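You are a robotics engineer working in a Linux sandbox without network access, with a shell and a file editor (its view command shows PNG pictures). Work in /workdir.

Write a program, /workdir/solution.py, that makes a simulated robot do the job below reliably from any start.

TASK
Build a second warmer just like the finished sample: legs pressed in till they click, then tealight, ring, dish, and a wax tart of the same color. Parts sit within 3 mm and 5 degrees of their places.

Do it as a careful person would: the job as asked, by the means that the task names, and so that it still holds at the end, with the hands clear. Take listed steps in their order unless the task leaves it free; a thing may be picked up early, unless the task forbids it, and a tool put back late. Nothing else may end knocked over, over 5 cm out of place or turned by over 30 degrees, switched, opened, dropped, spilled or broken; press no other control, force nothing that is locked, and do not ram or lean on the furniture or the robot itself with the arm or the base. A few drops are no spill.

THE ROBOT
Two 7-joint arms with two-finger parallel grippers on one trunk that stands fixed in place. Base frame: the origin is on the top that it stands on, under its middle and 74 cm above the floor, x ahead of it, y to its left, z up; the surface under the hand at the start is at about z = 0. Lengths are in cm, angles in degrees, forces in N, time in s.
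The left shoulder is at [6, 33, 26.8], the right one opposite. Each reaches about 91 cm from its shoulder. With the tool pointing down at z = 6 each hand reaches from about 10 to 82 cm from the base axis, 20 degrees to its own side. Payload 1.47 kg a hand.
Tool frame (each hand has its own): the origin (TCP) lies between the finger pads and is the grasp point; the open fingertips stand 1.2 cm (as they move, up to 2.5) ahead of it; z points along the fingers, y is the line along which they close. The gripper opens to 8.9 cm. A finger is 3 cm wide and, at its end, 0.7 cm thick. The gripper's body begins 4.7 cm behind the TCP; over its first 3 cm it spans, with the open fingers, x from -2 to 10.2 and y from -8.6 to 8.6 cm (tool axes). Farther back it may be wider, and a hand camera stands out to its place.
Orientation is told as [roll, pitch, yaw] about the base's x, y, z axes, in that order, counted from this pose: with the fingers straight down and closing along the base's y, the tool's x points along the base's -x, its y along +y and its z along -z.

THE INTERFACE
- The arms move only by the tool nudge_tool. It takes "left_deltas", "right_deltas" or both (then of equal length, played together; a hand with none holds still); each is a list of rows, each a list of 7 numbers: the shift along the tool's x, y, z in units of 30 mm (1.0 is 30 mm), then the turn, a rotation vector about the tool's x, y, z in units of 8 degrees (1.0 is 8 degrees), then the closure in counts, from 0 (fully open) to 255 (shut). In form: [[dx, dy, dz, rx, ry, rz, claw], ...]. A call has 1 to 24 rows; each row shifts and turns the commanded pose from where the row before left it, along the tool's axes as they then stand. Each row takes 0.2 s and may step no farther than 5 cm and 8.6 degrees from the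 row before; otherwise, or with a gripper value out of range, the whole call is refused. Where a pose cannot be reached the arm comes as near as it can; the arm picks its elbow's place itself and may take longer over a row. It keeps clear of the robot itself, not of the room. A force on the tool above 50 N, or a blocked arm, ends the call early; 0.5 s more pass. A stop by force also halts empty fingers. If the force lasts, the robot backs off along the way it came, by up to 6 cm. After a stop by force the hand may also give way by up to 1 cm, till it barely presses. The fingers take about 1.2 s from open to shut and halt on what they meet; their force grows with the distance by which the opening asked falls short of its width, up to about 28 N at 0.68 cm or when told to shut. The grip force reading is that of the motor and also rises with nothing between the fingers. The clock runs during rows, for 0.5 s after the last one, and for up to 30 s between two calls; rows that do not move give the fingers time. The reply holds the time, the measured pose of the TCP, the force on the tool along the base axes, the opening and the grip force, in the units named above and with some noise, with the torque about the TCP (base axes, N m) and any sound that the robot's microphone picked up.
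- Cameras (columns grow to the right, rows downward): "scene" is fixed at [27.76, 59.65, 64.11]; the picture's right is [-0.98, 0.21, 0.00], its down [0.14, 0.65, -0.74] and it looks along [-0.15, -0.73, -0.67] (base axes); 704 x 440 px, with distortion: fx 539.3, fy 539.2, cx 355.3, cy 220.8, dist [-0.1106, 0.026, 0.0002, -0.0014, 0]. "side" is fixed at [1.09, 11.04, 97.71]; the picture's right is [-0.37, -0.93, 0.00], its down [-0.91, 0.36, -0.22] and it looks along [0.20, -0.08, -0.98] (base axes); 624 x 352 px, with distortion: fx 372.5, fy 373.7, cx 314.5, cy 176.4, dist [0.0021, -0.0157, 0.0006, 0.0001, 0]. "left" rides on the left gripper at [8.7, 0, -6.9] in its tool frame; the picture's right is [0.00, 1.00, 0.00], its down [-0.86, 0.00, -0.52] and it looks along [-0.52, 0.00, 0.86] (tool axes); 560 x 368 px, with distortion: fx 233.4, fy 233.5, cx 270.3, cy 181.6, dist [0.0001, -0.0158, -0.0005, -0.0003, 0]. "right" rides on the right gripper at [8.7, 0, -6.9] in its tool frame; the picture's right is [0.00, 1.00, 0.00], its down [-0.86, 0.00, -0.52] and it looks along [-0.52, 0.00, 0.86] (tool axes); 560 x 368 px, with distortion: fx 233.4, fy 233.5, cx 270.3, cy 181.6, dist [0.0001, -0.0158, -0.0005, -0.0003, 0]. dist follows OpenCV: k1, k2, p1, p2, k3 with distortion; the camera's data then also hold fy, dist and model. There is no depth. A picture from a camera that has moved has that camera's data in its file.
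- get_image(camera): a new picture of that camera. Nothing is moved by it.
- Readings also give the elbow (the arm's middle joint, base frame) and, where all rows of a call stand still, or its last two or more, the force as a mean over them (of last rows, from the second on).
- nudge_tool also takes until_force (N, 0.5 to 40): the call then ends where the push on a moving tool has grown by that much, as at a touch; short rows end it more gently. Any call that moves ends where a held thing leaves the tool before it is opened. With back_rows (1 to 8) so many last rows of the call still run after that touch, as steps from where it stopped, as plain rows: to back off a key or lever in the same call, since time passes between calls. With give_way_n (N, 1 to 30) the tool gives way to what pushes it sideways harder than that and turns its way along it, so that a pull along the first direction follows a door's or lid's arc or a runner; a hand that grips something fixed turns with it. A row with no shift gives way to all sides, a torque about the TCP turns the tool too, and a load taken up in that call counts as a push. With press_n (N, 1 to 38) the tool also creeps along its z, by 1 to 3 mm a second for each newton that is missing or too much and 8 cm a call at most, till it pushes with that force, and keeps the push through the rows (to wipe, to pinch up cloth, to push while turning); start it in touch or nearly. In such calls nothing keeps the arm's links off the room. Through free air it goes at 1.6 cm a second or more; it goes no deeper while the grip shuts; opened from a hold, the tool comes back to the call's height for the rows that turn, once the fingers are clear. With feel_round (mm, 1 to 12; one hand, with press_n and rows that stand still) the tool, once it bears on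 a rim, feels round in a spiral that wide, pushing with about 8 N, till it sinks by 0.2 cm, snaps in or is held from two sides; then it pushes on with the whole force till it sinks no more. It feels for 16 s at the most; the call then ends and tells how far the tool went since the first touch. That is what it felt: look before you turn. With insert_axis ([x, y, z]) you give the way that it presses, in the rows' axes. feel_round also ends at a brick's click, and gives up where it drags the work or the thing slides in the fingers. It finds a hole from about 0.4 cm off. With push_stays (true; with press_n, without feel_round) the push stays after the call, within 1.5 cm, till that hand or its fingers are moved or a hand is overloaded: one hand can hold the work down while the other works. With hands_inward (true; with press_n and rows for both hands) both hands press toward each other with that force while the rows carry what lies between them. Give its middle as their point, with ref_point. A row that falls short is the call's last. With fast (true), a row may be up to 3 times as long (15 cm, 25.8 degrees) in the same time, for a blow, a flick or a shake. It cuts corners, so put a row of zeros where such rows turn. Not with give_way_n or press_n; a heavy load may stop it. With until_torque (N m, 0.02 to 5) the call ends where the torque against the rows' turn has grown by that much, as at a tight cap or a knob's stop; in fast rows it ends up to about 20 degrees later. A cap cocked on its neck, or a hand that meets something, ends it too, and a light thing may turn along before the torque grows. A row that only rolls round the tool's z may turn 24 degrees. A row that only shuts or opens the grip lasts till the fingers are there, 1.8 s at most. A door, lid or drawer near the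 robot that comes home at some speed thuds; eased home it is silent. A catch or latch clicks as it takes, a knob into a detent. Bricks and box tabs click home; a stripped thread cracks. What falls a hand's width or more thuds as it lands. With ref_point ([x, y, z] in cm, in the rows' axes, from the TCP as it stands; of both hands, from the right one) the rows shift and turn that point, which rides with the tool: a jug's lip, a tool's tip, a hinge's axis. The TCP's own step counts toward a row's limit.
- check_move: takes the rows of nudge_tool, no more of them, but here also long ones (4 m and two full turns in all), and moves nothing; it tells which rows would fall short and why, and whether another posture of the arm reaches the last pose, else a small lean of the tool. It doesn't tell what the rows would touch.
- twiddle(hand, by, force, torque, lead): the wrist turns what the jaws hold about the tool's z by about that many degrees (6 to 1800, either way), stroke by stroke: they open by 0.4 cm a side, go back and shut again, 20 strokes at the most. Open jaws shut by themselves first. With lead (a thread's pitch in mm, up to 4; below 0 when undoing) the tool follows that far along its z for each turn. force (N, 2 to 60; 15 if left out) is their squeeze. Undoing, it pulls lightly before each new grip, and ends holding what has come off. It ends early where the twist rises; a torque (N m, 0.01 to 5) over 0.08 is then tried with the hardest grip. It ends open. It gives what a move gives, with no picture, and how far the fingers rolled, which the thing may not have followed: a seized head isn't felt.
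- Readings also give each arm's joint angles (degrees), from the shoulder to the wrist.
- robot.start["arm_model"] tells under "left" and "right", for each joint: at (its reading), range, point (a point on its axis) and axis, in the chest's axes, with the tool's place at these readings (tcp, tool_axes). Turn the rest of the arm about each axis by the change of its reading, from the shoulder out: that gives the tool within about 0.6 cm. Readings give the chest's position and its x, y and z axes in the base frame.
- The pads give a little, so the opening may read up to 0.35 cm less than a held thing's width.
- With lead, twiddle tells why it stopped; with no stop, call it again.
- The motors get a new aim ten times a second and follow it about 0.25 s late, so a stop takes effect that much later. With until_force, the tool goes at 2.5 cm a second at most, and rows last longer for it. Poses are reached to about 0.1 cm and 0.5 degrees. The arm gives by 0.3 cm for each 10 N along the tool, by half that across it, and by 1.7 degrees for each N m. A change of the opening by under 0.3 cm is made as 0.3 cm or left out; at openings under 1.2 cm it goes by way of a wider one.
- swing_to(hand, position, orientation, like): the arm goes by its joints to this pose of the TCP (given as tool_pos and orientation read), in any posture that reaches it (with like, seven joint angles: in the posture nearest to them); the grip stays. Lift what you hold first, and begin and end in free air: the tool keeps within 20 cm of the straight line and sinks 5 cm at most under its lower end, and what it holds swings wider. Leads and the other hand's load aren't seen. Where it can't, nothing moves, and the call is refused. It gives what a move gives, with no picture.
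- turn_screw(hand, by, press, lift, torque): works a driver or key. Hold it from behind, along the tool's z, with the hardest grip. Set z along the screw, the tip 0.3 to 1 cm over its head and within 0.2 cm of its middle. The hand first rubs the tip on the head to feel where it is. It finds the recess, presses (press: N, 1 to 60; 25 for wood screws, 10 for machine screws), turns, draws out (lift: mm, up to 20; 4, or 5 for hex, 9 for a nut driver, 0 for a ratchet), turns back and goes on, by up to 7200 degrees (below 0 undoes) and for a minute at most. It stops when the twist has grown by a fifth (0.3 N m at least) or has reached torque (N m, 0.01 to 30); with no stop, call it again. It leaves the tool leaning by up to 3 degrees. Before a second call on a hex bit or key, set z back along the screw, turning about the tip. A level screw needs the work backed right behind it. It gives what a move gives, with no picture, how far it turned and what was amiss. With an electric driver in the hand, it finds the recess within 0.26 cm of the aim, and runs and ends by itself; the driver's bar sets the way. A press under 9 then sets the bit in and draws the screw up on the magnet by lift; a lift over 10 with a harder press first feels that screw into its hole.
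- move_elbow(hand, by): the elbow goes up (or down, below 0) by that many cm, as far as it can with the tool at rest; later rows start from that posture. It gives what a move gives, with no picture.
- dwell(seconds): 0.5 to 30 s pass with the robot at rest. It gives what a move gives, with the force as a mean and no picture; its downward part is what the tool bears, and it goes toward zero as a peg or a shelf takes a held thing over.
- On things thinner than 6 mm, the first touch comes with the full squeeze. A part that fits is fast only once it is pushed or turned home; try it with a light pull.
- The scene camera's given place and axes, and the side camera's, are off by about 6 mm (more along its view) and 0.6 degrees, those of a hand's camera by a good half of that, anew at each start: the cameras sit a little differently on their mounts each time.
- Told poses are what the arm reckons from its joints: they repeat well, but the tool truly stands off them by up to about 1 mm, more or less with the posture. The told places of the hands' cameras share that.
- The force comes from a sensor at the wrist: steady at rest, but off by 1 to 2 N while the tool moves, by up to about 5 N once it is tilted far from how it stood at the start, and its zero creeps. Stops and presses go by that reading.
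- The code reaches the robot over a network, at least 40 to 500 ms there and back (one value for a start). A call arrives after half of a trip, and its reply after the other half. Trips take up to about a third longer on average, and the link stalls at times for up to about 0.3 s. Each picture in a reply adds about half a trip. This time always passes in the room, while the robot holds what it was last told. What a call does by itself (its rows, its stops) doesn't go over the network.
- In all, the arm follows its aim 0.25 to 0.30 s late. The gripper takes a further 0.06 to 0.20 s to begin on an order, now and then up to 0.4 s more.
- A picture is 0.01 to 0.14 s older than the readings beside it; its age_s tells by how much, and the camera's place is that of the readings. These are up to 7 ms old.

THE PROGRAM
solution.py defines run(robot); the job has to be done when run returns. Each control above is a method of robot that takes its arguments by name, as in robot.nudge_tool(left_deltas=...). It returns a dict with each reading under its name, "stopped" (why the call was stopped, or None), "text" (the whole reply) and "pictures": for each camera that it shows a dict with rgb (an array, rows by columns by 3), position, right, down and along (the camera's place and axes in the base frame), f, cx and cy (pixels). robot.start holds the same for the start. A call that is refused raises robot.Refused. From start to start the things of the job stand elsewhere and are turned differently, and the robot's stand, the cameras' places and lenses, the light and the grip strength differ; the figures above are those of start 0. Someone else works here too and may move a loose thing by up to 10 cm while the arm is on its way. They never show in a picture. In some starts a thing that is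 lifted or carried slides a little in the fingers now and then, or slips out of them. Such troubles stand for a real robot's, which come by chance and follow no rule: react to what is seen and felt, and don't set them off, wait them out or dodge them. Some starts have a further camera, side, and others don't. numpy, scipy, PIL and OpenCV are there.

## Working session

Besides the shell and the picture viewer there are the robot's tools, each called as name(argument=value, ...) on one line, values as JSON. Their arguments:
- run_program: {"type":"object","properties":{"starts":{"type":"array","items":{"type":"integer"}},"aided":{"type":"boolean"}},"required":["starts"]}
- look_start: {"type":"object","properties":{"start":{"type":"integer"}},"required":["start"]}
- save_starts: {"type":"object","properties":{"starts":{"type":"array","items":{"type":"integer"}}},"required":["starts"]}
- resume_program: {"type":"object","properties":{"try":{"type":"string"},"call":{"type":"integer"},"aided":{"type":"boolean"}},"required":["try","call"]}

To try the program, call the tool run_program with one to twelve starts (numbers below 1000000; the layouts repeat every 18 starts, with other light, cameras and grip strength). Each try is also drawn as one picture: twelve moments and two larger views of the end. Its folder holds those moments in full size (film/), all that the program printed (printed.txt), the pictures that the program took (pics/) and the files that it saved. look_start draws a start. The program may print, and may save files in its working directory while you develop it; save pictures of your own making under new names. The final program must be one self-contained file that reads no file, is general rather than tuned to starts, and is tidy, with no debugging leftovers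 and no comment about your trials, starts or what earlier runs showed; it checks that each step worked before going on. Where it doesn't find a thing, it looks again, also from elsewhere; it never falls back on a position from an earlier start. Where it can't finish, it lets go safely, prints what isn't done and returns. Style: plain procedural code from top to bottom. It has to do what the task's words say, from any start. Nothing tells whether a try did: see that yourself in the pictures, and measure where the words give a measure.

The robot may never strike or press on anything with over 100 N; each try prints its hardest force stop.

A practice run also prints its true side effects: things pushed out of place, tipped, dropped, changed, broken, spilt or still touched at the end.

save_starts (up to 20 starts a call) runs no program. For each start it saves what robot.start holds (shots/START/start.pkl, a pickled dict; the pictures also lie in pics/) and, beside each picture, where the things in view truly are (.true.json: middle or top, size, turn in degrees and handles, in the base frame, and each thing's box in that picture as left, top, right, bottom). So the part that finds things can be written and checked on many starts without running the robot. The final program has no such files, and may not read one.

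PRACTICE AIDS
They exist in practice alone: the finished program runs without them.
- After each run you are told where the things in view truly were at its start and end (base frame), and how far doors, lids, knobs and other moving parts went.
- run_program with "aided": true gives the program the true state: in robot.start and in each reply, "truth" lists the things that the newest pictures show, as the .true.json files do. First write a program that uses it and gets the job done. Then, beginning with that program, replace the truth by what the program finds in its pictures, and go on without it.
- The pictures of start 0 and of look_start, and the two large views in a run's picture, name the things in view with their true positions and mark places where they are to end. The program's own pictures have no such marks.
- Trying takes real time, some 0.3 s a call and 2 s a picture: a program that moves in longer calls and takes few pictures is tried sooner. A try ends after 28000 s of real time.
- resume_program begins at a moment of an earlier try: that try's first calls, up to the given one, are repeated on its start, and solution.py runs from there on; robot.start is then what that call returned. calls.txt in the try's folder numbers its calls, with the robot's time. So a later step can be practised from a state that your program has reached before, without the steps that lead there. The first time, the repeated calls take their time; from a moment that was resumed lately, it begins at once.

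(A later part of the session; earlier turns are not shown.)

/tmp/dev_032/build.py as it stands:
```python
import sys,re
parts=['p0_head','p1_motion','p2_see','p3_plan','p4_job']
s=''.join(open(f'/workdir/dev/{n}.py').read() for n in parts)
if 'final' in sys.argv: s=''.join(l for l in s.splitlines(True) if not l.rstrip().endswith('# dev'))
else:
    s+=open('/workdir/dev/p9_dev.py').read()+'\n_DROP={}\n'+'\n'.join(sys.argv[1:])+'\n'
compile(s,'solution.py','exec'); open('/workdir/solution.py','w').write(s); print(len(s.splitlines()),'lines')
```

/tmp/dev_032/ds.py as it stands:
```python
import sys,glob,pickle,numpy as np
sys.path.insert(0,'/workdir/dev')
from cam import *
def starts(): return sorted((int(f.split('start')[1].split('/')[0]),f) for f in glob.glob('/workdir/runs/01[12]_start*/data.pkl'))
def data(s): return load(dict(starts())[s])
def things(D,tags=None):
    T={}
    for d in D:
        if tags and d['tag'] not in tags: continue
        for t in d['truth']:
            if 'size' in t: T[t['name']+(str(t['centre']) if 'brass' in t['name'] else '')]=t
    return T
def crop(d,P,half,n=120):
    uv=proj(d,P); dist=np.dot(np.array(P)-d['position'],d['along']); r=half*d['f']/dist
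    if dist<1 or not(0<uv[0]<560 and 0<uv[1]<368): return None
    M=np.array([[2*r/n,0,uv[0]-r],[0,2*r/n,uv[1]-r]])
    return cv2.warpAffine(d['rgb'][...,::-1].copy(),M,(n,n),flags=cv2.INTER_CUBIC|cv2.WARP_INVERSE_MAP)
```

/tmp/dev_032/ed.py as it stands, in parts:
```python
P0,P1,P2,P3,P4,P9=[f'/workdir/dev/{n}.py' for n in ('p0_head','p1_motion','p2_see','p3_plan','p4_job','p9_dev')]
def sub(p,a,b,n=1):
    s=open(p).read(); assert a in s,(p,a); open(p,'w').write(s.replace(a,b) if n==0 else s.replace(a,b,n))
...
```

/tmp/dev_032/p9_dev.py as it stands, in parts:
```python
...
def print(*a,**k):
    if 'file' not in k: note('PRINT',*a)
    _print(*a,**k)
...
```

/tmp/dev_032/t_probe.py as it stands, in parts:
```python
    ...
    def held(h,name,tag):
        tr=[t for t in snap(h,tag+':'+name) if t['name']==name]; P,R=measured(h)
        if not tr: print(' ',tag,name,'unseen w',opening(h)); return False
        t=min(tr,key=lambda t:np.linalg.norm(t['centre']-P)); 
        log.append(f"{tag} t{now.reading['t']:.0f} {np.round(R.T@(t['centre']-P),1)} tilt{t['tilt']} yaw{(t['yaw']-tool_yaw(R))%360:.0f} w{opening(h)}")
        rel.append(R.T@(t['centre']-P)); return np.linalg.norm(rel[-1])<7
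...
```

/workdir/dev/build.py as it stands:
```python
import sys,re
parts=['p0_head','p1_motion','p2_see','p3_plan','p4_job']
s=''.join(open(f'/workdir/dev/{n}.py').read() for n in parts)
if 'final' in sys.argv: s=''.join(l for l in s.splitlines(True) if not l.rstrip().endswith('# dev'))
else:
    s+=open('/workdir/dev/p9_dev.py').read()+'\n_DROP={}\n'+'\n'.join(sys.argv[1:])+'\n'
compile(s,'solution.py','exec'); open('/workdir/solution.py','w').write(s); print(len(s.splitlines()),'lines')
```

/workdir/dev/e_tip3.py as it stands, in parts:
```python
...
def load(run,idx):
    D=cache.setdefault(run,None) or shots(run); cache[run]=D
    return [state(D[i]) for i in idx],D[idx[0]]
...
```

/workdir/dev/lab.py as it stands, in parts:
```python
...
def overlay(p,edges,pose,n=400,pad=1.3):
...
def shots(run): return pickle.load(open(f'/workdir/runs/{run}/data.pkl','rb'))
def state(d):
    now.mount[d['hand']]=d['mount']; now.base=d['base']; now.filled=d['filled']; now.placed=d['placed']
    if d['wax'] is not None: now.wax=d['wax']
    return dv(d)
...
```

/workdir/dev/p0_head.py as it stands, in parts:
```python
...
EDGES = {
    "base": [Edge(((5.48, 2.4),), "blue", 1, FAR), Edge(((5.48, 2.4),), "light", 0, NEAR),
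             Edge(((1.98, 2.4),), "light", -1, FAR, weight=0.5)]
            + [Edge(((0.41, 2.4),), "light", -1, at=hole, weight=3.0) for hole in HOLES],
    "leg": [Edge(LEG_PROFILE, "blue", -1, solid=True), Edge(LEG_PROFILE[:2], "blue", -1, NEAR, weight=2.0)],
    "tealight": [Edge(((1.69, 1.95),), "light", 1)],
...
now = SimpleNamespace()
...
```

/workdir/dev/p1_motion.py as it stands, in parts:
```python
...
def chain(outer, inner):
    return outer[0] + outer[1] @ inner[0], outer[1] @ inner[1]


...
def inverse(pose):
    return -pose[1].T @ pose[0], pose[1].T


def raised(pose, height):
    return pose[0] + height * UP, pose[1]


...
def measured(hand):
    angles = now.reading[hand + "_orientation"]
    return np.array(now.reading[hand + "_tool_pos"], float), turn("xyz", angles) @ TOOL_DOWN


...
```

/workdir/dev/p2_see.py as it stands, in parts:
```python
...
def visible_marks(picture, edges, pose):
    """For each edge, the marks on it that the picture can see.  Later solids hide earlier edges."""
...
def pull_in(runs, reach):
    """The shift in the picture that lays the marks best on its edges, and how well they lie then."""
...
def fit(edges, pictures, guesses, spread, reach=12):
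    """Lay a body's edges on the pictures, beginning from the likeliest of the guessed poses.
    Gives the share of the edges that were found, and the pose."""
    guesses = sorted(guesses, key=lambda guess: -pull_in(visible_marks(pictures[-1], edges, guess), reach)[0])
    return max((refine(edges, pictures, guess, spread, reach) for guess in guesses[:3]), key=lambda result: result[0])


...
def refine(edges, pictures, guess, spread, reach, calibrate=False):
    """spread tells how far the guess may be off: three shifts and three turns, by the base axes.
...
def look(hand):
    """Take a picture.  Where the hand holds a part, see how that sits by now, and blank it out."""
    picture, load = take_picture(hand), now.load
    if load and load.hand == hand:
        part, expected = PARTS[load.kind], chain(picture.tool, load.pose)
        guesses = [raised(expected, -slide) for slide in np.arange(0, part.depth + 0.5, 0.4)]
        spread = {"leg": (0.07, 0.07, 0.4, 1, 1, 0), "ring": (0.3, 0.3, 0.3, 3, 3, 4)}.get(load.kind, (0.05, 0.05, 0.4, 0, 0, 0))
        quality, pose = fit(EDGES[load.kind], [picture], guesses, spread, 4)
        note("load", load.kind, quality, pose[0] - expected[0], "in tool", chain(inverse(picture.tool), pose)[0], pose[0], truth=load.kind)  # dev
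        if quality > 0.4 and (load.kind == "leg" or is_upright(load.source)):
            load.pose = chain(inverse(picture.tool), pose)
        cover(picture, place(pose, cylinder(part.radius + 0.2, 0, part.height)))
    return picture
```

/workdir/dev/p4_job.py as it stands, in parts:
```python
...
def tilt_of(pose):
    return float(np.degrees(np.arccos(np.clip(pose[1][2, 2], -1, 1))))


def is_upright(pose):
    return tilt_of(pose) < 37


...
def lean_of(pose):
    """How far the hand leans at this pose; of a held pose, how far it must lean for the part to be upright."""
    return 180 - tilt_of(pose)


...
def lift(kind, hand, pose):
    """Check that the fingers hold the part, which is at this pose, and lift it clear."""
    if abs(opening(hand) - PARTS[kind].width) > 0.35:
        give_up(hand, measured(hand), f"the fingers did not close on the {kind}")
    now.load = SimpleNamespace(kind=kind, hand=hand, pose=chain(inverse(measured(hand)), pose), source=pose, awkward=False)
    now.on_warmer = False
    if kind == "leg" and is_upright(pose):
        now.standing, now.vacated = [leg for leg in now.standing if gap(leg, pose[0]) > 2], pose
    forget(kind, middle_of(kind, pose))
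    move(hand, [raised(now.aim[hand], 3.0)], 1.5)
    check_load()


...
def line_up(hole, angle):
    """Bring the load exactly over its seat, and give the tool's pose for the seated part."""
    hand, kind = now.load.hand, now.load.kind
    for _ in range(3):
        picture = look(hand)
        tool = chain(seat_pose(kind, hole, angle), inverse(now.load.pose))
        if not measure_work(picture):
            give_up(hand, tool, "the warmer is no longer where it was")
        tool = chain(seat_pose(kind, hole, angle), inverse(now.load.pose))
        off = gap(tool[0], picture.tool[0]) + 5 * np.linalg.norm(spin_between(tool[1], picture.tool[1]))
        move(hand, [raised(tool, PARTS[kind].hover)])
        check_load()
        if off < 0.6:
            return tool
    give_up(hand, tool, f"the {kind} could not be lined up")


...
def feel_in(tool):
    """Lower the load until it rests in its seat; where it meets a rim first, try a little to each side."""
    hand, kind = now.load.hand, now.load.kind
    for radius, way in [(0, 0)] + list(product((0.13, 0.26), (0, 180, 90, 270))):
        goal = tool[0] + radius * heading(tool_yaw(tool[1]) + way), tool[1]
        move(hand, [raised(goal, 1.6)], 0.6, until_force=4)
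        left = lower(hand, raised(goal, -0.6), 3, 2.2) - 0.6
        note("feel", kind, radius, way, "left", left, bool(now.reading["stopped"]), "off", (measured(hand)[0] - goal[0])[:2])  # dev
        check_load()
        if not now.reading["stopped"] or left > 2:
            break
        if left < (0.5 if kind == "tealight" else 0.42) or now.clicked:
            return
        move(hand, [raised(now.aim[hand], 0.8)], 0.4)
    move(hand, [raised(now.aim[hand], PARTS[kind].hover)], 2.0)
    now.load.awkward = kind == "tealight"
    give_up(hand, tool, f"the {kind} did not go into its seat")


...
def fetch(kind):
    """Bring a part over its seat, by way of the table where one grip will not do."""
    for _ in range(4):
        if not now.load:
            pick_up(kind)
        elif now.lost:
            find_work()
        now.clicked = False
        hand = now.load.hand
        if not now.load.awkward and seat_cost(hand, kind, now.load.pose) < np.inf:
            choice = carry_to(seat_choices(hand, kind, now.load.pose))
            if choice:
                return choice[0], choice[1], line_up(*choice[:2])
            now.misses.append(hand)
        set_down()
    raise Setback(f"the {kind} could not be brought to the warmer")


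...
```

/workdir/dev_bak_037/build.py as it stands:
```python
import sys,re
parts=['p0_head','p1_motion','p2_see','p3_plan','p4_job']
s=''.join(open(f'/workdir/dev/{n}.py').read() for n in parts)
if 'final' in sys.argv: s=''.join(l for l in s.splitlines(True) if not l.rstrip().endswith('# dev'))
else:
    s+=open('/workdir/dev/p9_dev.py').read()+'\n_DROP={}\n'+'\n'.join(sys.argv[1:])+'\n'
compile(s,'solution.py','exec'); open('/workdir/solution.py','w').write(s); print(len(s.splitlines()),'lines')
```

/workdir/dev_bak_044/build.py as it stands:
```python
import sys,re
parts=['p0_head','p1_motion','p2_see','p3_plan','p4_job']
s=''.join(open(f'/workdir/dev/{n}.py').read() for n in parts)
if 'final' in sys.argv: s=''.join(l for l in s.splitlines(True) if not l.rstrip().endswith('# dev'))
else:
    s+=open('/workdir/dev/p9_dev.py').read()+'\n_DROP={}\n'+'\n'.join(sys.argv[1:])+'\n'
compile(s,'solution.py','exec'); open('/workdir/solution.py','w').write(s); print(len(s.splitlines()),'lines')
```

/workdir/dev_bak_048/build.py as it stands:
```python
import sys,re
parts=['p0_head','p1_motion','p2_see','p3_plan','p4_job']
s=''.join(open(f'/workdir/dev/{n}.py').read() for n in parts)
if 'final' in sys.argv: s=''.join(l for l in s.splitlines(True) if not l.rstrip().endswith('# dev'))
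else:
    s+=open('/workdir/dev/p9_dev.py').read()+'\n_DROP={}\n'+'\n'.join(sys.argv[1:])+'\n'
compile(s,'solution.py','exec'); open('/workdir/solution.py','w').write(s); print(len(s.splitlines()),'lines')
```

```bash
cd /workdir && cat dev/lab.py; cat dev/ed.py; python3 - <<'E'
import pickle,numpy as np
from PIL import Image
D=pickle.load(open('runs/049_start154/data.pkl','rb'))
ims=[np.array(Image.fromarray(D[i]['rgb'].astype('uint8')).crop((130,90,410,368)).resize((560,556),Image.LANCZOS)) for i in (28,32,36,37)]
Image.fromarray(np.vstack([np.hstack(ims[:2]),np.hstack(ims[2:])])).save('dev/v.png')
E
```

```text
import sys,os; sys.path.insert(0,'/workdir/dev')
from ds import *
exec(compile(''.join(open(f'/workdir/dev/{n}.py').read() for n in ('p0_head','p1_motion','p2_see','p3_plan','p4_job') if os.path.exists(f'/workdir/dev/{n}.py')),'sol','exec'))
np.set_printoptions(precision=2,suppress=True,linewidth=170)
NAME={'base':'warmer base','ring':'warmer ring','dish':'warmer dish','tealight':'tall tealight','tart':'pink wax tart','sample':'sample warmer'}
def reset():
    now.mount={}; now.failures=[]; now.load=None; now.searched=[]; now.misses=[]; now.parking=list(PARKING); now.drops=[]; now.spares=[]
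    for h in HANDS: now.mount[h]=np.zeros(6)
    now.wax=np.array([-0.03,0.38])
def dv(d):
    p=develop(d['hand'],d,d['tool'],d['opening']); p.rgb=d['rgb']; p.raw=d; return p
def tpose(t):
    return np.array([*t['centre'][:2],t['centre'][2]-t['size'][2]/2]),turn('z',t['yaw']+90)
def overlay(p,edges,pose,n=400,pad=1.3):
    runs=visible_marks(p,edges,pose)
    if not runs: return np.zeros((n,n,3),np.uint8)
    px=np.vstack([r.pixels for r in runs]); c=(px.min(0)+px.max(0))/2; r=(px.max(0)-px.min(0)).max()/2*pad+3; k=n/2/r
    M=np.array([[1/k,0,c[0]-r],[0,1/k,c[1]-r]]); im=cv2.warpAffine(p.rgb[...,::-1].copy(),M,(n,n),flags=cv2.INTER_CUBIC|cv2.WARP_INVERSE_MAP)
    for run in runs:
        trace(run,np.zeros(2),2)
        for q,f,t in zip(run.pixels,run.found,run.trust):
            cv2.circle(im,tuple(np.round((q-c+r)*k*4).astype(int)),5,(0,255,0),-1,cv2.LINE_AA,2)
            if t>0.3: cv2.circle(im,tuple(np.round((f-c+r)*k*4).astype(int)),4,(0,0,255),-1,cv2.LINE_AA,2)
    return im
reset()
import pickle
def shots(run): return pickle.load(open(f'/workdir/runs/{run}/data.pkl','rb'))
def state(d):
    now.mount[d['hand']]=d['mount']; now.base=d['base']; now.filled=d['filled']; now.placed=d['placed']
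    if d['wax'] is not None: now.wax=d['wax']
    return dv(d)
def grey(a): return cv2.cvtColor(np.uint8(np.clip(a,0,1)*255),cv2.COLOR_GRAY2BGR)
def note(*a,truth=None): pass
def world(run,i,first=0):
    "state of the program at picture i, with the survey that begins at picture `first`"
    D=shots(run); now.overview=[state(d) for d in D[first:first+8]]
    now.sample=spot('sample',now.overview)[0][1]; now.base=D[i]['base']; now.filled=D[first]['filled']
    now.standing=[p for s,p in spot('leg',now.overview) if s>0.3 and is_loose(p,'leg')]
    now.bulk=map_bulky_things(now.overview,[now.sample,now.base[0]])
    for d in D[:i+1]: now.mount[d['hand']]=d['mount']
    p=state(D[i]); now.parked=set(HANDS)-{p.hand}; now.aim={p.hand:p.tool}; now.calibrated=set(HANDS); return p
P0,P1,P2,P3,P4,P9=[f'/workdir/dev/{n}.py' for n in ('p0_head','p1_motion','p2_see','p3_plan','p4_job','p9_dev')]
def sub(p,a,b,n=1):
    s=open(p).read(); assert a in s,(p,a); open(p,'w').write(s.replace(a,b) if n==0 else s.replace(a,b,n))
def redef(p,name,new):
    "replace one top-level function"
    import re
    s=open(p).read(); m=re.search(r'^def '+name+r'\(.*?(?=^\S|\Z)',s,re.S|re.M) 
    a=s.index('def '+name+'('); rest=s[a:]; m=re.search(r'\n\n\n(?=\S)',rest); b=a+m.start()+1 if m else len(s)
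    open(p,'w').write(s[:a]+(new.strip('\n')+'\n' if new.strip() else '')+(s[b:] if new.strip() else s[b+2:]))
```

View /workdir/dev/v.png

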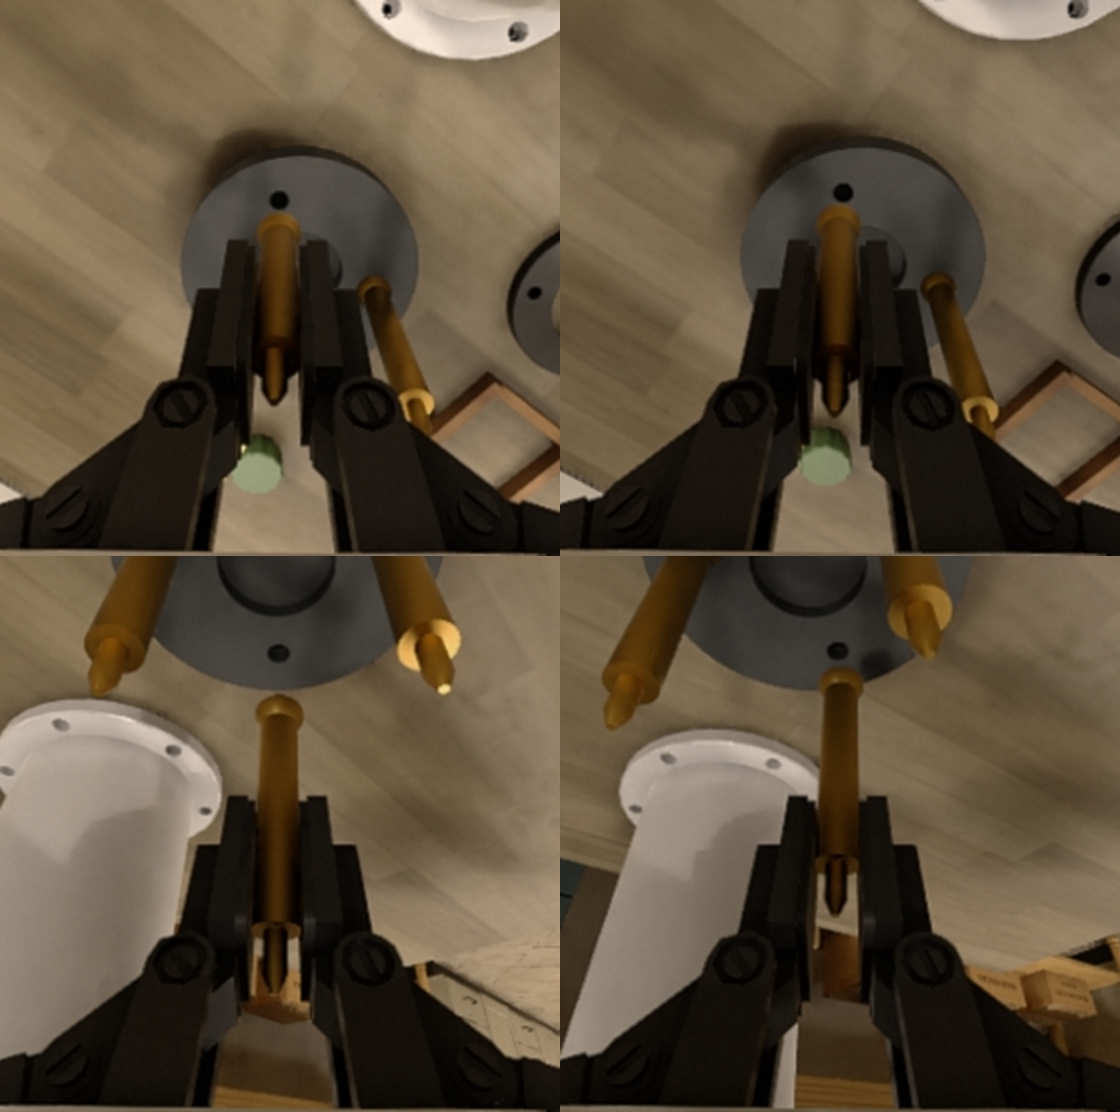

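```bash
cd /workdir && cat > /tmp/a1.py <<'E'
exec(open('/workdir/dev/lab.py').read())
D=shots('049_start154')
ims=[]
for i in (28,29,32):
    d=D[i]; p=state(d); held=d['load'][1]; exp=chain(p.tool,held)
    print(i,'held',held[0],'lean',lean_of(held), 'open',d['opening'])
    for s in np.arange(-0.8,1.3,0.2):
        g=raised(exp,-s)
        q,pose=refine(EDGES['leg'],[p],g,(0.07,0.07,0.4,1,1,0),4)
        q0,pose0=refine(EDGES['leg'],[p],g,(0.07,0.07,0.02,1,1,0),4)
        print(f'  {s:.1f} pull {pull_in(visible_marks(p,EDGES["leg"],g),4)[0]:.2f} q {q:.2f}',pose[0]-exp[0],f'tilt {tilt_of(pose):.1f} | fixed q {q0:.2f} tilt {tilt_of(pose0):.1f}')
    ims.append(overlay(p,EDGES['leg'],exp,500))
cv2.imwrite('/workdir/dev/v.png',np.hstack(ims))
E
python3 /tmp/a1.py; awk '$1>305 && $1<346' runs/049_start154/moves.txt | grep -v check | cut -c1-220
```

```text
28 held [-1.71 -0.01  7.38] lean 14.900327967866133 open 1.2
  -0.8 pull 0.48 q 0.67 [-0.01  0.02  0.65] tilt 1.0 | fixed q 0.73 tilt 1.3
  -0.6 pull 0.58 q 0.87 [0.04 0.04 0.49] tilt 1.1 | fixed q 0.89 tilt 1.6
  -0.4 pull 0.78 q 0.87 [0.04 0.06 0.46] tilt 1.0 | fixed q 0.87 tilt 0.8
  -0.2 pull 0.75 q 0.73 [0.03 0.05 0.49] tilt 0.9 | fixed q 0.70 tilt 0.8
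  -0.0 pull 0.74 q 0.77 [0.03 0.05 0.46] tilt 0.9 | fixed q 0.90 tilt 0.8
  0.2 pull 0.68 q 0.73 [0.07 0.09 0.31] tilt 1.2 | fixed q 0.79 tilt 0.9
  0.4 pull 0.64 q 0.75 [0.08 0.09 0.28] tilt 1.1 | fixed q 0.75 tilt 1.4
  0.6 pull 0.63 q 0.72 [0.09 0.1  0.22] tilt 1.1 | fixed q 0.20 tilt 1.6
  0.8 pull 0.52 q 0.70 [0.1  0.11 0.16] tilt 1.2 | fixed q 0.11 tilt 1.6
  1.0 pull 0.41 q 0.68 [0.12 0.11 0.1 ] tilt 1.3 | fixed q 0.11 tilt 1.4
  1.2 pull 0.33 q 0.68 [0.13 0.12 0.05] tilt 1.2 | fixed q 0.09 tilt 1.4
29 held [-1.65  0.    6.92] lean 15.011595979427511 open 1.2
  -0.8 pull 0.32 q 0.78 [-0.01 -0.08  0.13] tilt 0.1 | fixed q 0.63 tilt 1.1
  -0.6 pull 0.46 q 0.79 [-0.   -0.07  0.07] tilt 0.0 | fixed q 0.69 tilt 1.4
  -0.4 pull 0.58 q 0.80 [ 0.01 -0.06  0.03] tilt 0.1 | fixed q 0.72 tilt 0.8
  -0.2 pull 0.67 q 0.82 [ 0.01 -0.05  0.  ] tilt 0.3 | fixed q 0.82 tilt 0.5
  -0.0 pull 0.74 q 0.78 [ 0.01 -0.06  0.  ] tilt 0.6 | fixed q 0.76 tilt 0.6
  0.2 pull 0.79 q 0.76 [ 0.03 -0.03 -0.08] tilt 0.3 | fixed q 0.77 tilt 0.7
  0.4 pull 0.73 q 0.78 [ 0.03 -0.03 -0.12] tilt 0.5 | fixed q 0.79 tilt 1.3
  0.6 pull 0.63 q 0.76 [ 0.04 -0.03 -0.14] tilt 0.7 | fixed q 0.68 tilt 2.0
  0.8 pull 0.63 q 0.71 [ 0.06  0.   -0.25] tilt 0.2 | fixed q 0.69 tilt 1.0
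  1.0 pull 0.59 q 0.67 [ 0.08  0.03 -0.36] tilt 0.2 | fixed q 0.67 tilt 0.8
  1.2 pull 0.58 q 0.67 [ 0.09  0.04 -0.42] tilt 0.1 | fixed q 0.66 tilt 1.2
32 held [-1.49 -0.08  7.05] lean 12.497223028976748 open 1.16
  -0.8 pull 0.45 q 0.83 [-0.15 -0.03  0.04] tilt 0.9 | fixed q 0.32 tilt 1.9
  -0.6 pull 0.57 q 0.82 [-0.14 -0.03 -0.01] tilt 0.9 | fixed q 0.57 tilt 0.6
  -0.4 pull 0.67 q 0.82 [-0.13 -0.02 -0.04] tilt 1.1 | fixed q 0.81 tilt 0.7
  -0.2 pull 0.70 q 0.79 [-0.12 -0.01 -0.09] tilt 1.1 | fixed q 0.79 tilt 0.0
  -0.0 pull 0.68 q 0.71 [-0.08  0.02 -0.24] tilt 0.5 | fixed q 0.77 tilt 0.5
  0.2 pull 0.66 q 0.77 [-0.06  0.03 -0.31] tilt 0.3 | fixed q 0.78 tilt 0.2
  0.4 pull 0.65 q 0.80 [-0.05  0.03 -0.33] tilt 0.4 | fixed q 0.77 tilt 0.6
  0.6 pull 0.67 q 0.73 [-0.01  0.06 -0.46] tilt 0.3 | fixed q 0.76 tilt 0.4
  0.8 pull 0.68 q 0.75 [ 0.    0.07 -0.52] tilt 0.4 | fixed q 0.76 tilt 0.5
  1.0 pull 0.67 q 0.75 [ 0.02  0.07 -0.56] tilt 0.4 | fixed q 0.75 tilt 0.2
  1.2 pull 0.66 q 0.78 [ 0.02  0.08 -0.58] tilt 0.2 | fixed q 0.78 tilt 0.3
309.6 left 17 {} [35.91, 32.48, 16.17] [-0.1, 14.8, 134.8] F [0.1, -0.6, -0.3] w 3.2 q56 -2 44 el 52  
310.5 left 1 {'until_force': 7} [35.98, 32.6, 16.19] [-0.1, 14.9, 134.9] F [0.2, -0.3, -0.7] w 3.2 q56 -2 44 el 52  
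311.4 left 1 {} [35.98, 32.6, 16.19] [-0.1, 14.9, 134.9] F [0.1, -0.4, -0.6] w 3.2 q56 -2 44 el 52  
313.4 left 2 {'until_force': 6} [36.64, 32.13, 13.31] [-0.1, 14.9, 134.9] F [0.2, -0.5, -0.2] w 3.2 q56 -1 36 el 54  
315.6 left 7 {'until_force': 5} [37.39, 31.46, 9.52] [-0.1, 14.9, 134.9] F [-0.4, -0.6, -0.2] w 3.2 q56 3 25 el 55  
317.6 left 7 {'until_force': 4} [37.42, 31.34, 8.89] [-0.1, 14.9, 134.9] F [0.0, -0.4, -0.4] w 3.2 q56 4 23 el 56  
319.1 left 1 {} [37.49, 31.28, 8.87] [-0.1, 14.9, 134.9] F [-0.3, -0.6, -0.4] w 1.2 q56 4 23 el 56  
320.4 left 3 {} [37.47, 31.35, 11.96] [0.3, 15.0, 135.1] F [0.2, -0.4, -1.2] w 1.2 q56 1 32 el 55  
325.5 left 17 {} [20.87, -31.28, 20.65] [-0.5, 15.2, 39.4] F [0.2, -0.5, -0.7] w 1.2 q56 10 64 el 48  
329.3 left 2 {'until_force': 7} [20.8, -31.32, 12.87] [-0.3, 14.7, 39.4] F [0.8, -0.4, -1.1] w 1.2 q56 10 54 el 47  
330.5 left 1 {} [20.92, -31.16, 12.36] [-1.0, 15.1, 38.8] F [0.6, -0.1, -1.0] w 1.2 q56 10 53 el 47  
331.9 left 4 {'until_force': 4} [20.88, -31.16, 10.42] [-0.9, 15.1, 38.8] F [0.1, -0.4, -1.1] w 1.2 q56 12 50 el 46  
335.5 left 23 {'until_force': 3} [20.85, -31.24, 9.42] [-0.9, 15.1, 38.8] F [0.1, -1.2, 0.4] w 1.2 q56 11 49 el 46  stopped in row 14 (left hand): the force on the tool changed by as much as was asked; the commanded pose
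336.7 left 3 {} [20.81, -31.2, 10.19] [-0.9, 15.0, 38.8] F [0.3, -0.8, -0.9] w 1.2 q56 11 50 el 46  
337.7 left 1 {'until_force': 4} [20.98, -31.06, 10.44] [-1.5, 15.0, 38.1] F [0.5, -0.3, -1.2] w 1.2 q56 11 50 el 46  
339.9 left 23 {'until_force': 3} [20.95, -31.11, 9.99] [-1.4, 14.9, 38.2] F [0.2, -0.7, -0.4] w 1.2 q56 11 49 el 46  stopped in row 8 (left hand): the force on the tool changed by as much as was asked; the commanded pose
341.1 left 3 {} [20.94, -31.1, 10.78] [-1.5, 14.9, 38.2] F [0.3, -0.9, -1.1] w 1.2 q56 11 50 el 46  
342.0 left 1 {'until_force': 4} [20.78, -31.24, 10.42] [-1.1, 15.0, 38.5] F [0.3, -0.7, -1.2] w 1.2 q56 11 50 el 46  
345.3 left 23 {'until_force': 3} [20.77, -31.27, 9.43] [-1.1, 14.9, 38.5] F [0.1, -0.6, -0.1] w 1.2 q56 11 49 el 46  stopped in row 14 (left hand): the force on the tool changed by as much as was asked; the commanded pos
```

View /workdir/dev/v.png

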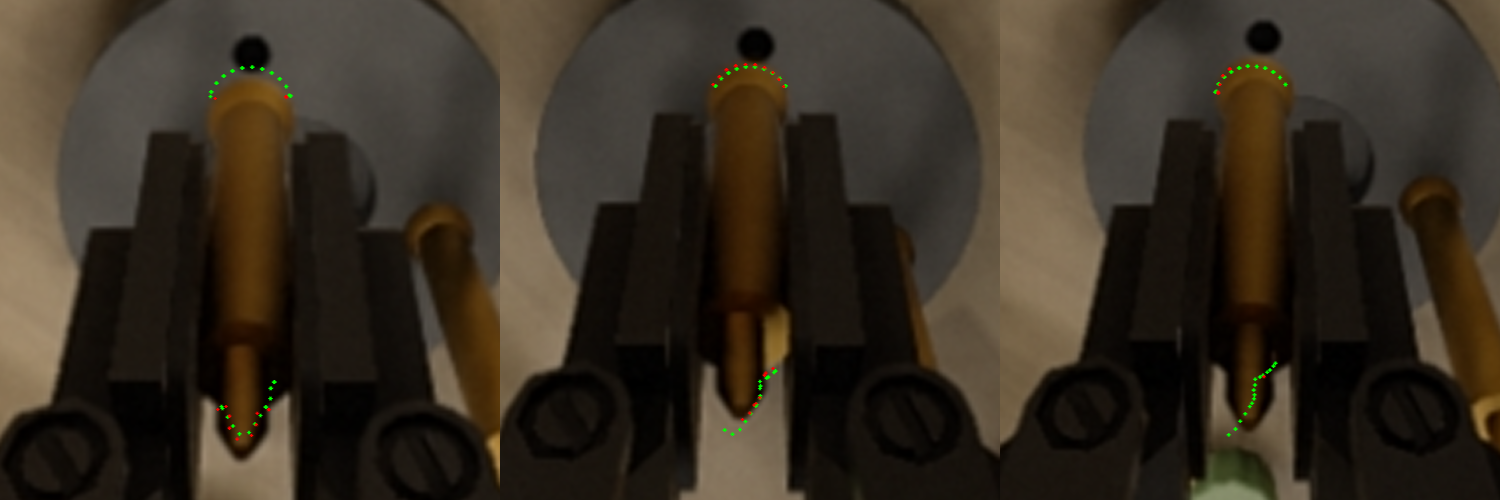

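```bash
cd /workdir && cat > /tmp/a2.py <<'E'
import re,glob,numpy as np
rows=[]
for f in sorted(glob.glob('/workdir/runs/0[34]*/log.txt')):
    L=open(f).read().splitlines(); last=None; g=None
    for l in L:
        m=re.search(r'grip leg .* at \[(\S+) (\S+) (\S+)\]',l)
        if m: g=float(m[1]); cum=np.zeros(3); first=True
        m=re.search(r'load leg (\S+) \[(\S+) (\S+) (\S+)\]',l)
        if m and g is not None:
            q=float(m[1]); 
            if q>0.4: cum=cum+[float(m[i]) for i in (2,3,4)]
            last=q
        m=re.search(r'feel leg 0 0 left (\S+) (\w+)',l)
        if m and g is not None and first:
            rows.append((g,last,cum[2],float(m[1]),f.split('/')[-2])); first=False
import collections
for lo,hi in ((-5,-0.1),(-0.1,0.1),(0.1,5)):
    R=np.array([r[:4] for r in rows if lo<r[0]<=hi]); 
    print('grip x',lo,hi,len(R),'dz pct',np.percentile(R[:,2],[2,10,50,90,98]).round(2),'left pct',np.percentile(R[:,3],[2,10,50,90,98]).round(2))
    S=R[np.abs(R[:,2])<0.5]; S=S[S[:,3]<0.7]; print('   slope',np.polyfit(S[:,2],S[:,3],1).round(2),'sd left',S[:,3].std().round(3),'sd left-dz',(S[:,3]-S[:,2]).std().round(3))
for r in rows:
    if r[2]>0.15 or r[3]>0.36: print(r)
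E
python3 /tmp/a2.py
```

```text
grip x -5 -0.1 5 dz pct [-2.08 -1.43  0.07  0.37  0.44] left pct [-0.07  0.03  0.31  0.55  0.61]
   slope [1.1  0.14] sd left 0.268 sd left-dz 0.032
grip x -0.1 0.1 138 dz pct [-0.88 -0.12  0.01  0.08  0.14] left pct [-0.01  0.06  0.14  0.25  0.5 ]
   slope [0.01 0.15] sd left 0.1 sd left-dz 0.131
grip x 0.1 5 17 dz pct [-0.23 -0.1   0.    0.07  0.09] left pct [-0.17  0.06  0.15  0.98  1.75]
   slope [1.02 0.16] sd left 0.147 sd left-dz 0.112
(0.0, 0.92, np.float64(-0.01), 0.45, '030_start18')
(0.0, 0.81, np.float64(-0.17), 0.5, '030_start19')
(0.0, 0.83, np.float64(0.19), 0.28, '032_start28')
(0.0, 0.85, np.float64(-0.06), 0.37, '032_start31')
(0.0, 0.89, np.float64(-0.08), 0.51, '035_start124')
(0.27, 0.94, np.float64(0.02), 0.51, '037_start136')
(-0.27, 0.9, np.float64(0.23), 0.43, '037_start136')
(0.0, 0.83, np.float64(-0.17), 0.54, '037_start137')
(2.2, 0.86, np.float64(0.08), 1.78, '044_start37')
(0.0, 0.88, np.float64(0.08), 2.56, '046_start35')
(0.0, 0.81, np.float64(-0.12), 0.38, '049_start146')
(0.0, 0.85, np.float64(0.22), 0.32, '049_start149')
(0.0, 0.94, np.float64(0.06), 0.43, '049_start149')
(-0.27, 0.77, np.float64(0.46), 0.63, '049_start154')
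(0.27, 0.77, np.float64(-0.04), 1.68, '049_start154')
(0.0, 0.81, np.float64(-0.14), 0.37, '049_start155')
```

```bash
cd /workdir && python3 - <<'E'
import sys; sys.path.insert(0,'dev')
from ed import *
sub(P2,'''        quality, pose = fit(EDGES[load.kind], [picture], guesses, spread, 4)
''','''        quality, pose = fit(EDGES[load.kind], [picture], guesses, spread, 4)
        as_taken = chain(picture.tool, load.taken)
        # Seen from nearly end on, a leg that sits a little aside looks as if it had slid up, which it cannot.
        if load.kind == "leg" and is_upright(load.source) and pose[0][2] > as_taken[0][2] + 0.1:
            quality, pose = fit(EDGES["leg"], [picture], [as_taken], (0.15, 0.15, 0, 1, 1, 0), 4)
''')
sub(P4,'''    now.load = SimpleNamespace(kind=kind, hand=hand, pose=chain(inverse(measured(hand)), pose), source=pose, awkward=False)
''','''    held = chain(inverse(measured(hand)), pose)
    now.load = SimpleNamespace(kind=kind, hand=hand, pose=held, taken=held, source=pose, tries=1 if kind == "tealight" else 2)
''')
sub(P4,'''    hand, kind = now.load.hand, now.load.kind
    for radius, way in [(0, 0)]''','''    hand, kind, seated = now.load.hand, now.load.kind, 0.5 if now.load.kind == "tealight" else 0.42
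    for radius, way in [(0, 0)]''')
sub(P4,'''        if left < (0.5 if kind == "tealight" else 0.42) or now.clicked:
            return
''','''        if left < seated or now.clicked:
            return
        if kind == "leg":
            seated = max(seated, min(left - 0.5, 0.8))
''')
sub(P4,'''    now.load.awkward = kind == "tealight"
''','''    now.load.tries -= 1
''')
sub(P4,"if not now.load.awkward and seat_cost","if now.load.tries > 0 and seat_cost")
E
grep -n "awkward" dev/p*.py; cat > /tmp/a3.py <<'E'
exec(open('/workdir/dev/lab.py').read())
import re,glob
for run,i in (('049_start154',28),('037_start136',None),('049_start149',None),('032_start28',None)):
    D=shots(run); L=open(f'/workdir/runs/{run}/log.txt').read()
    for m in re.finditer(r'#(\d+) load leg (\S+) \[(\S+) (\S+) (\S+)\]',L):
        if float(m[5])<0.1: continue
        i=int(m[1]); d=D[i]; p=state(d); exp=chain(p.tool,d['load'][1])
        q,pose=fit(EDGES['leg'],[p],[exp],(0.15,0.15,0,1,1,0),4)
        print(run,m[0],'->',round(q,2),pose[0]-exp[0],round(tilt_of(pose),1))
E
python3 /tmp/a3.py
```

```text
dev/p1_motion.py:96:    """How awkward a pose is for the arm: 0 when easy, infinite when out of the question."""
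049_start154 #28 load leg 0.77 [0.03 0.05 0.46] -> 0.69 [0.16 0.16 0.  ] 0.5
037_start136 #29 load leg 0.90 [0.16 -0.06 0.23] -> 0.9 [ 0.25 -0.01  0.  ] 0.1
049_start149 #19 load leg 0.93 [-0.02 0.02 0.12] -> 0.93 [-0.08  0.02  0.  ] 0.7
049_start149 #22 load leg 0.85 [0.05 -0.04 0.22] -> 0.91 [-0.05 -0.13  0.  ] 1.0
032_start28 #80 load leg 0.92 [0.15 0.14 0.11] -> 0.92 [0.14 0.2  0.  ] 0.9
```

```bash
cd /workdir && python3 dev/build.py final && awk 'length>120 {print FILENAME": "FNR": "length}' solution.py | wc -l; awk 'length>120 {print FNR": "$0}' solution.py; python3 -m pyflakes solution.py 2>&1 | head; python3 - <<'E'
import ast,re
s=open('/workdir/solution.py').read(); t=ast.parse(s)
names=[n.name for n in t.body if isinstance(n,(ast.FunctionDef,ast.ClassDef))]+[x.id for n in t.body if isinstance(n,ast.Assign) for tt in n.targets for x in ast.walk(tt) if isinstance(x,ast.Name)]
print([n for n in names if len(re.findall(r'\b'+n+r'\b',s))<2])
print([a for a in set(re.findall(r'now\.(\w+)',s)) if len(re.findall(r'now\.'+a+r'\b',s))<2])
E
```

```text
1849 lines
24
66:     "fallen leg": [(0.7, 0, 0.45, "brass", 0.2, 0.7), (0.7, 3, 4, "brass", 0.02, 0.1), (0.7, 1.3, 3.8, "wood", 0.2, 0.6)],
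295:     finger = [(half - 0.1, tip), (half + 0.8, tip), (half + 1.5, tip - 2), (half - 0.1, tip - 4.6), (half + 1.9, tip - 4.6)]
374:         return np.maximum(channel(picture, "grey"), ramp(picture.light / around, 0.5, 0.3)) * ramp(picture.light / around, 1.1, 0.9)
626:         spread = {"leg": (0.07, 0.07, 0.4, 1, 1, 0), "ring": (0.3, 0.3, 0.3, 3, 3, 4)}.get(load.kind, (0.05, 0.05, 0.4, 0, 0, 0))
644:              (-1.4, 1.4, half, half / 2 + 5.3, -4.7, tip - 4), (-2, 2.9, 0, 5.4, -8, -4.7), (-5.6, 5.5, 0, 5.4, -28, -8),
653:     return place(pose, (middles[:, None] + halves[:, None] * (np.indices((2, 2, 2)).reshape(3, -1).T * 2 - 1)).reshape(-1, 3))
671:     things = [(leg, balls(leg * [1, 1, 0], [(0, height) for height in (2.6, 4, 5.5, 7, 8.5, 9.8)], 0.8)) for leg in now.standing]
672:     things.append((now.sample, balls(now.sample, [(7.5, 3), (4.6, 6), (3.6, 9), (3.6, 11.5), (3.6, 14.2), (1.5, 14.2)], 1.3)))
851:         now.reading = now.robot.swing_to(hand=hand, position=[36.0, 22.0 * SIDE[hand], 40.0], orientation=[0.0, 0.0, 0.0],
963:     samples = [position for _, position in spot("sample", now.overview) if not now.filled or gap(position, now.base[0]) > 9]
1051:             picture = look_at(position + 3 * UP, 26 + 4 * attempt, hands, (effort, at_wind(90), effort, at_wind(270))[attempt])
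1269:         holds = [(cost, tipped_hold(kind, tilt_of(pose), lean)) for cost, lean in ((0, 55), (1, 62), (1, -30), (2, -36), (20, 0))]
1298:     return [(0, None, angle) for angle in (0, 120, 240)] + [(2, None, angle) for angle in (60, 180, 300)] * (kind == "dish")
1313:         choices.append((cost + 6 * now.misses.count(hand) + abs(wrist_wind(hand, tool) - 180) / 200, hand, hole, angle, tool))
1336:         tilt = next(tilt for tilt in (0, 90, 180) if lean_of(chain(resting(kind, tilt), inverse(held))) < 66 or tilt == 180)
1338:     takers = {other: min(seat_cost(other, kind, better if kind == "leg" else held_pose(kind, 0)), 20) for other in HANDS}
1347:         onward = [min(takers[other] + approach_hazard(other, chain(pose, inverse(better)), part.gape, balls) for other in HANDS)
1440:     now.load = SimpleNamespace(kind=kind, hand=hand, pose=held, taken=held, source=pose, tries=1 if kind == "tealight" else 2)
1455:         risk = min(hazard(hand, (tool[0] + 4.5 * way, tool[1]), 3.0, balls), 20) + 60 * max(0, 0.4 - room_around(swept, balls))
1476:         cost = sum(20 * clutter(pictures + now.overview, points * [1, 1, 0] + 0.7 * UP).mean() for points in (ahead, behind))
1479:             risk = max(approach_hazard(hand, (tool[0] + step * way, axes), 0, balls) for step in np.linspace(0, length, 6))
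1719:     for _, hand, _, angle, _ in shortlist([(cost + effort(hand, tool), hand, *rest, tool) for cost, hand, *rest, tool in choices]):
1752:     for _, hand, tool in shortlist([(hazard(hand, tool, 0, balls) + effort(hand, tool), hand, tool) for hand, tool in tools]):
1845:     steps += [(kind, install, kind) for kind in ("tealight", "ring", "dish", "tart")] + [("centering the tart", center_tart)]
python3.13: No module named pyflakes
[]
[]
```

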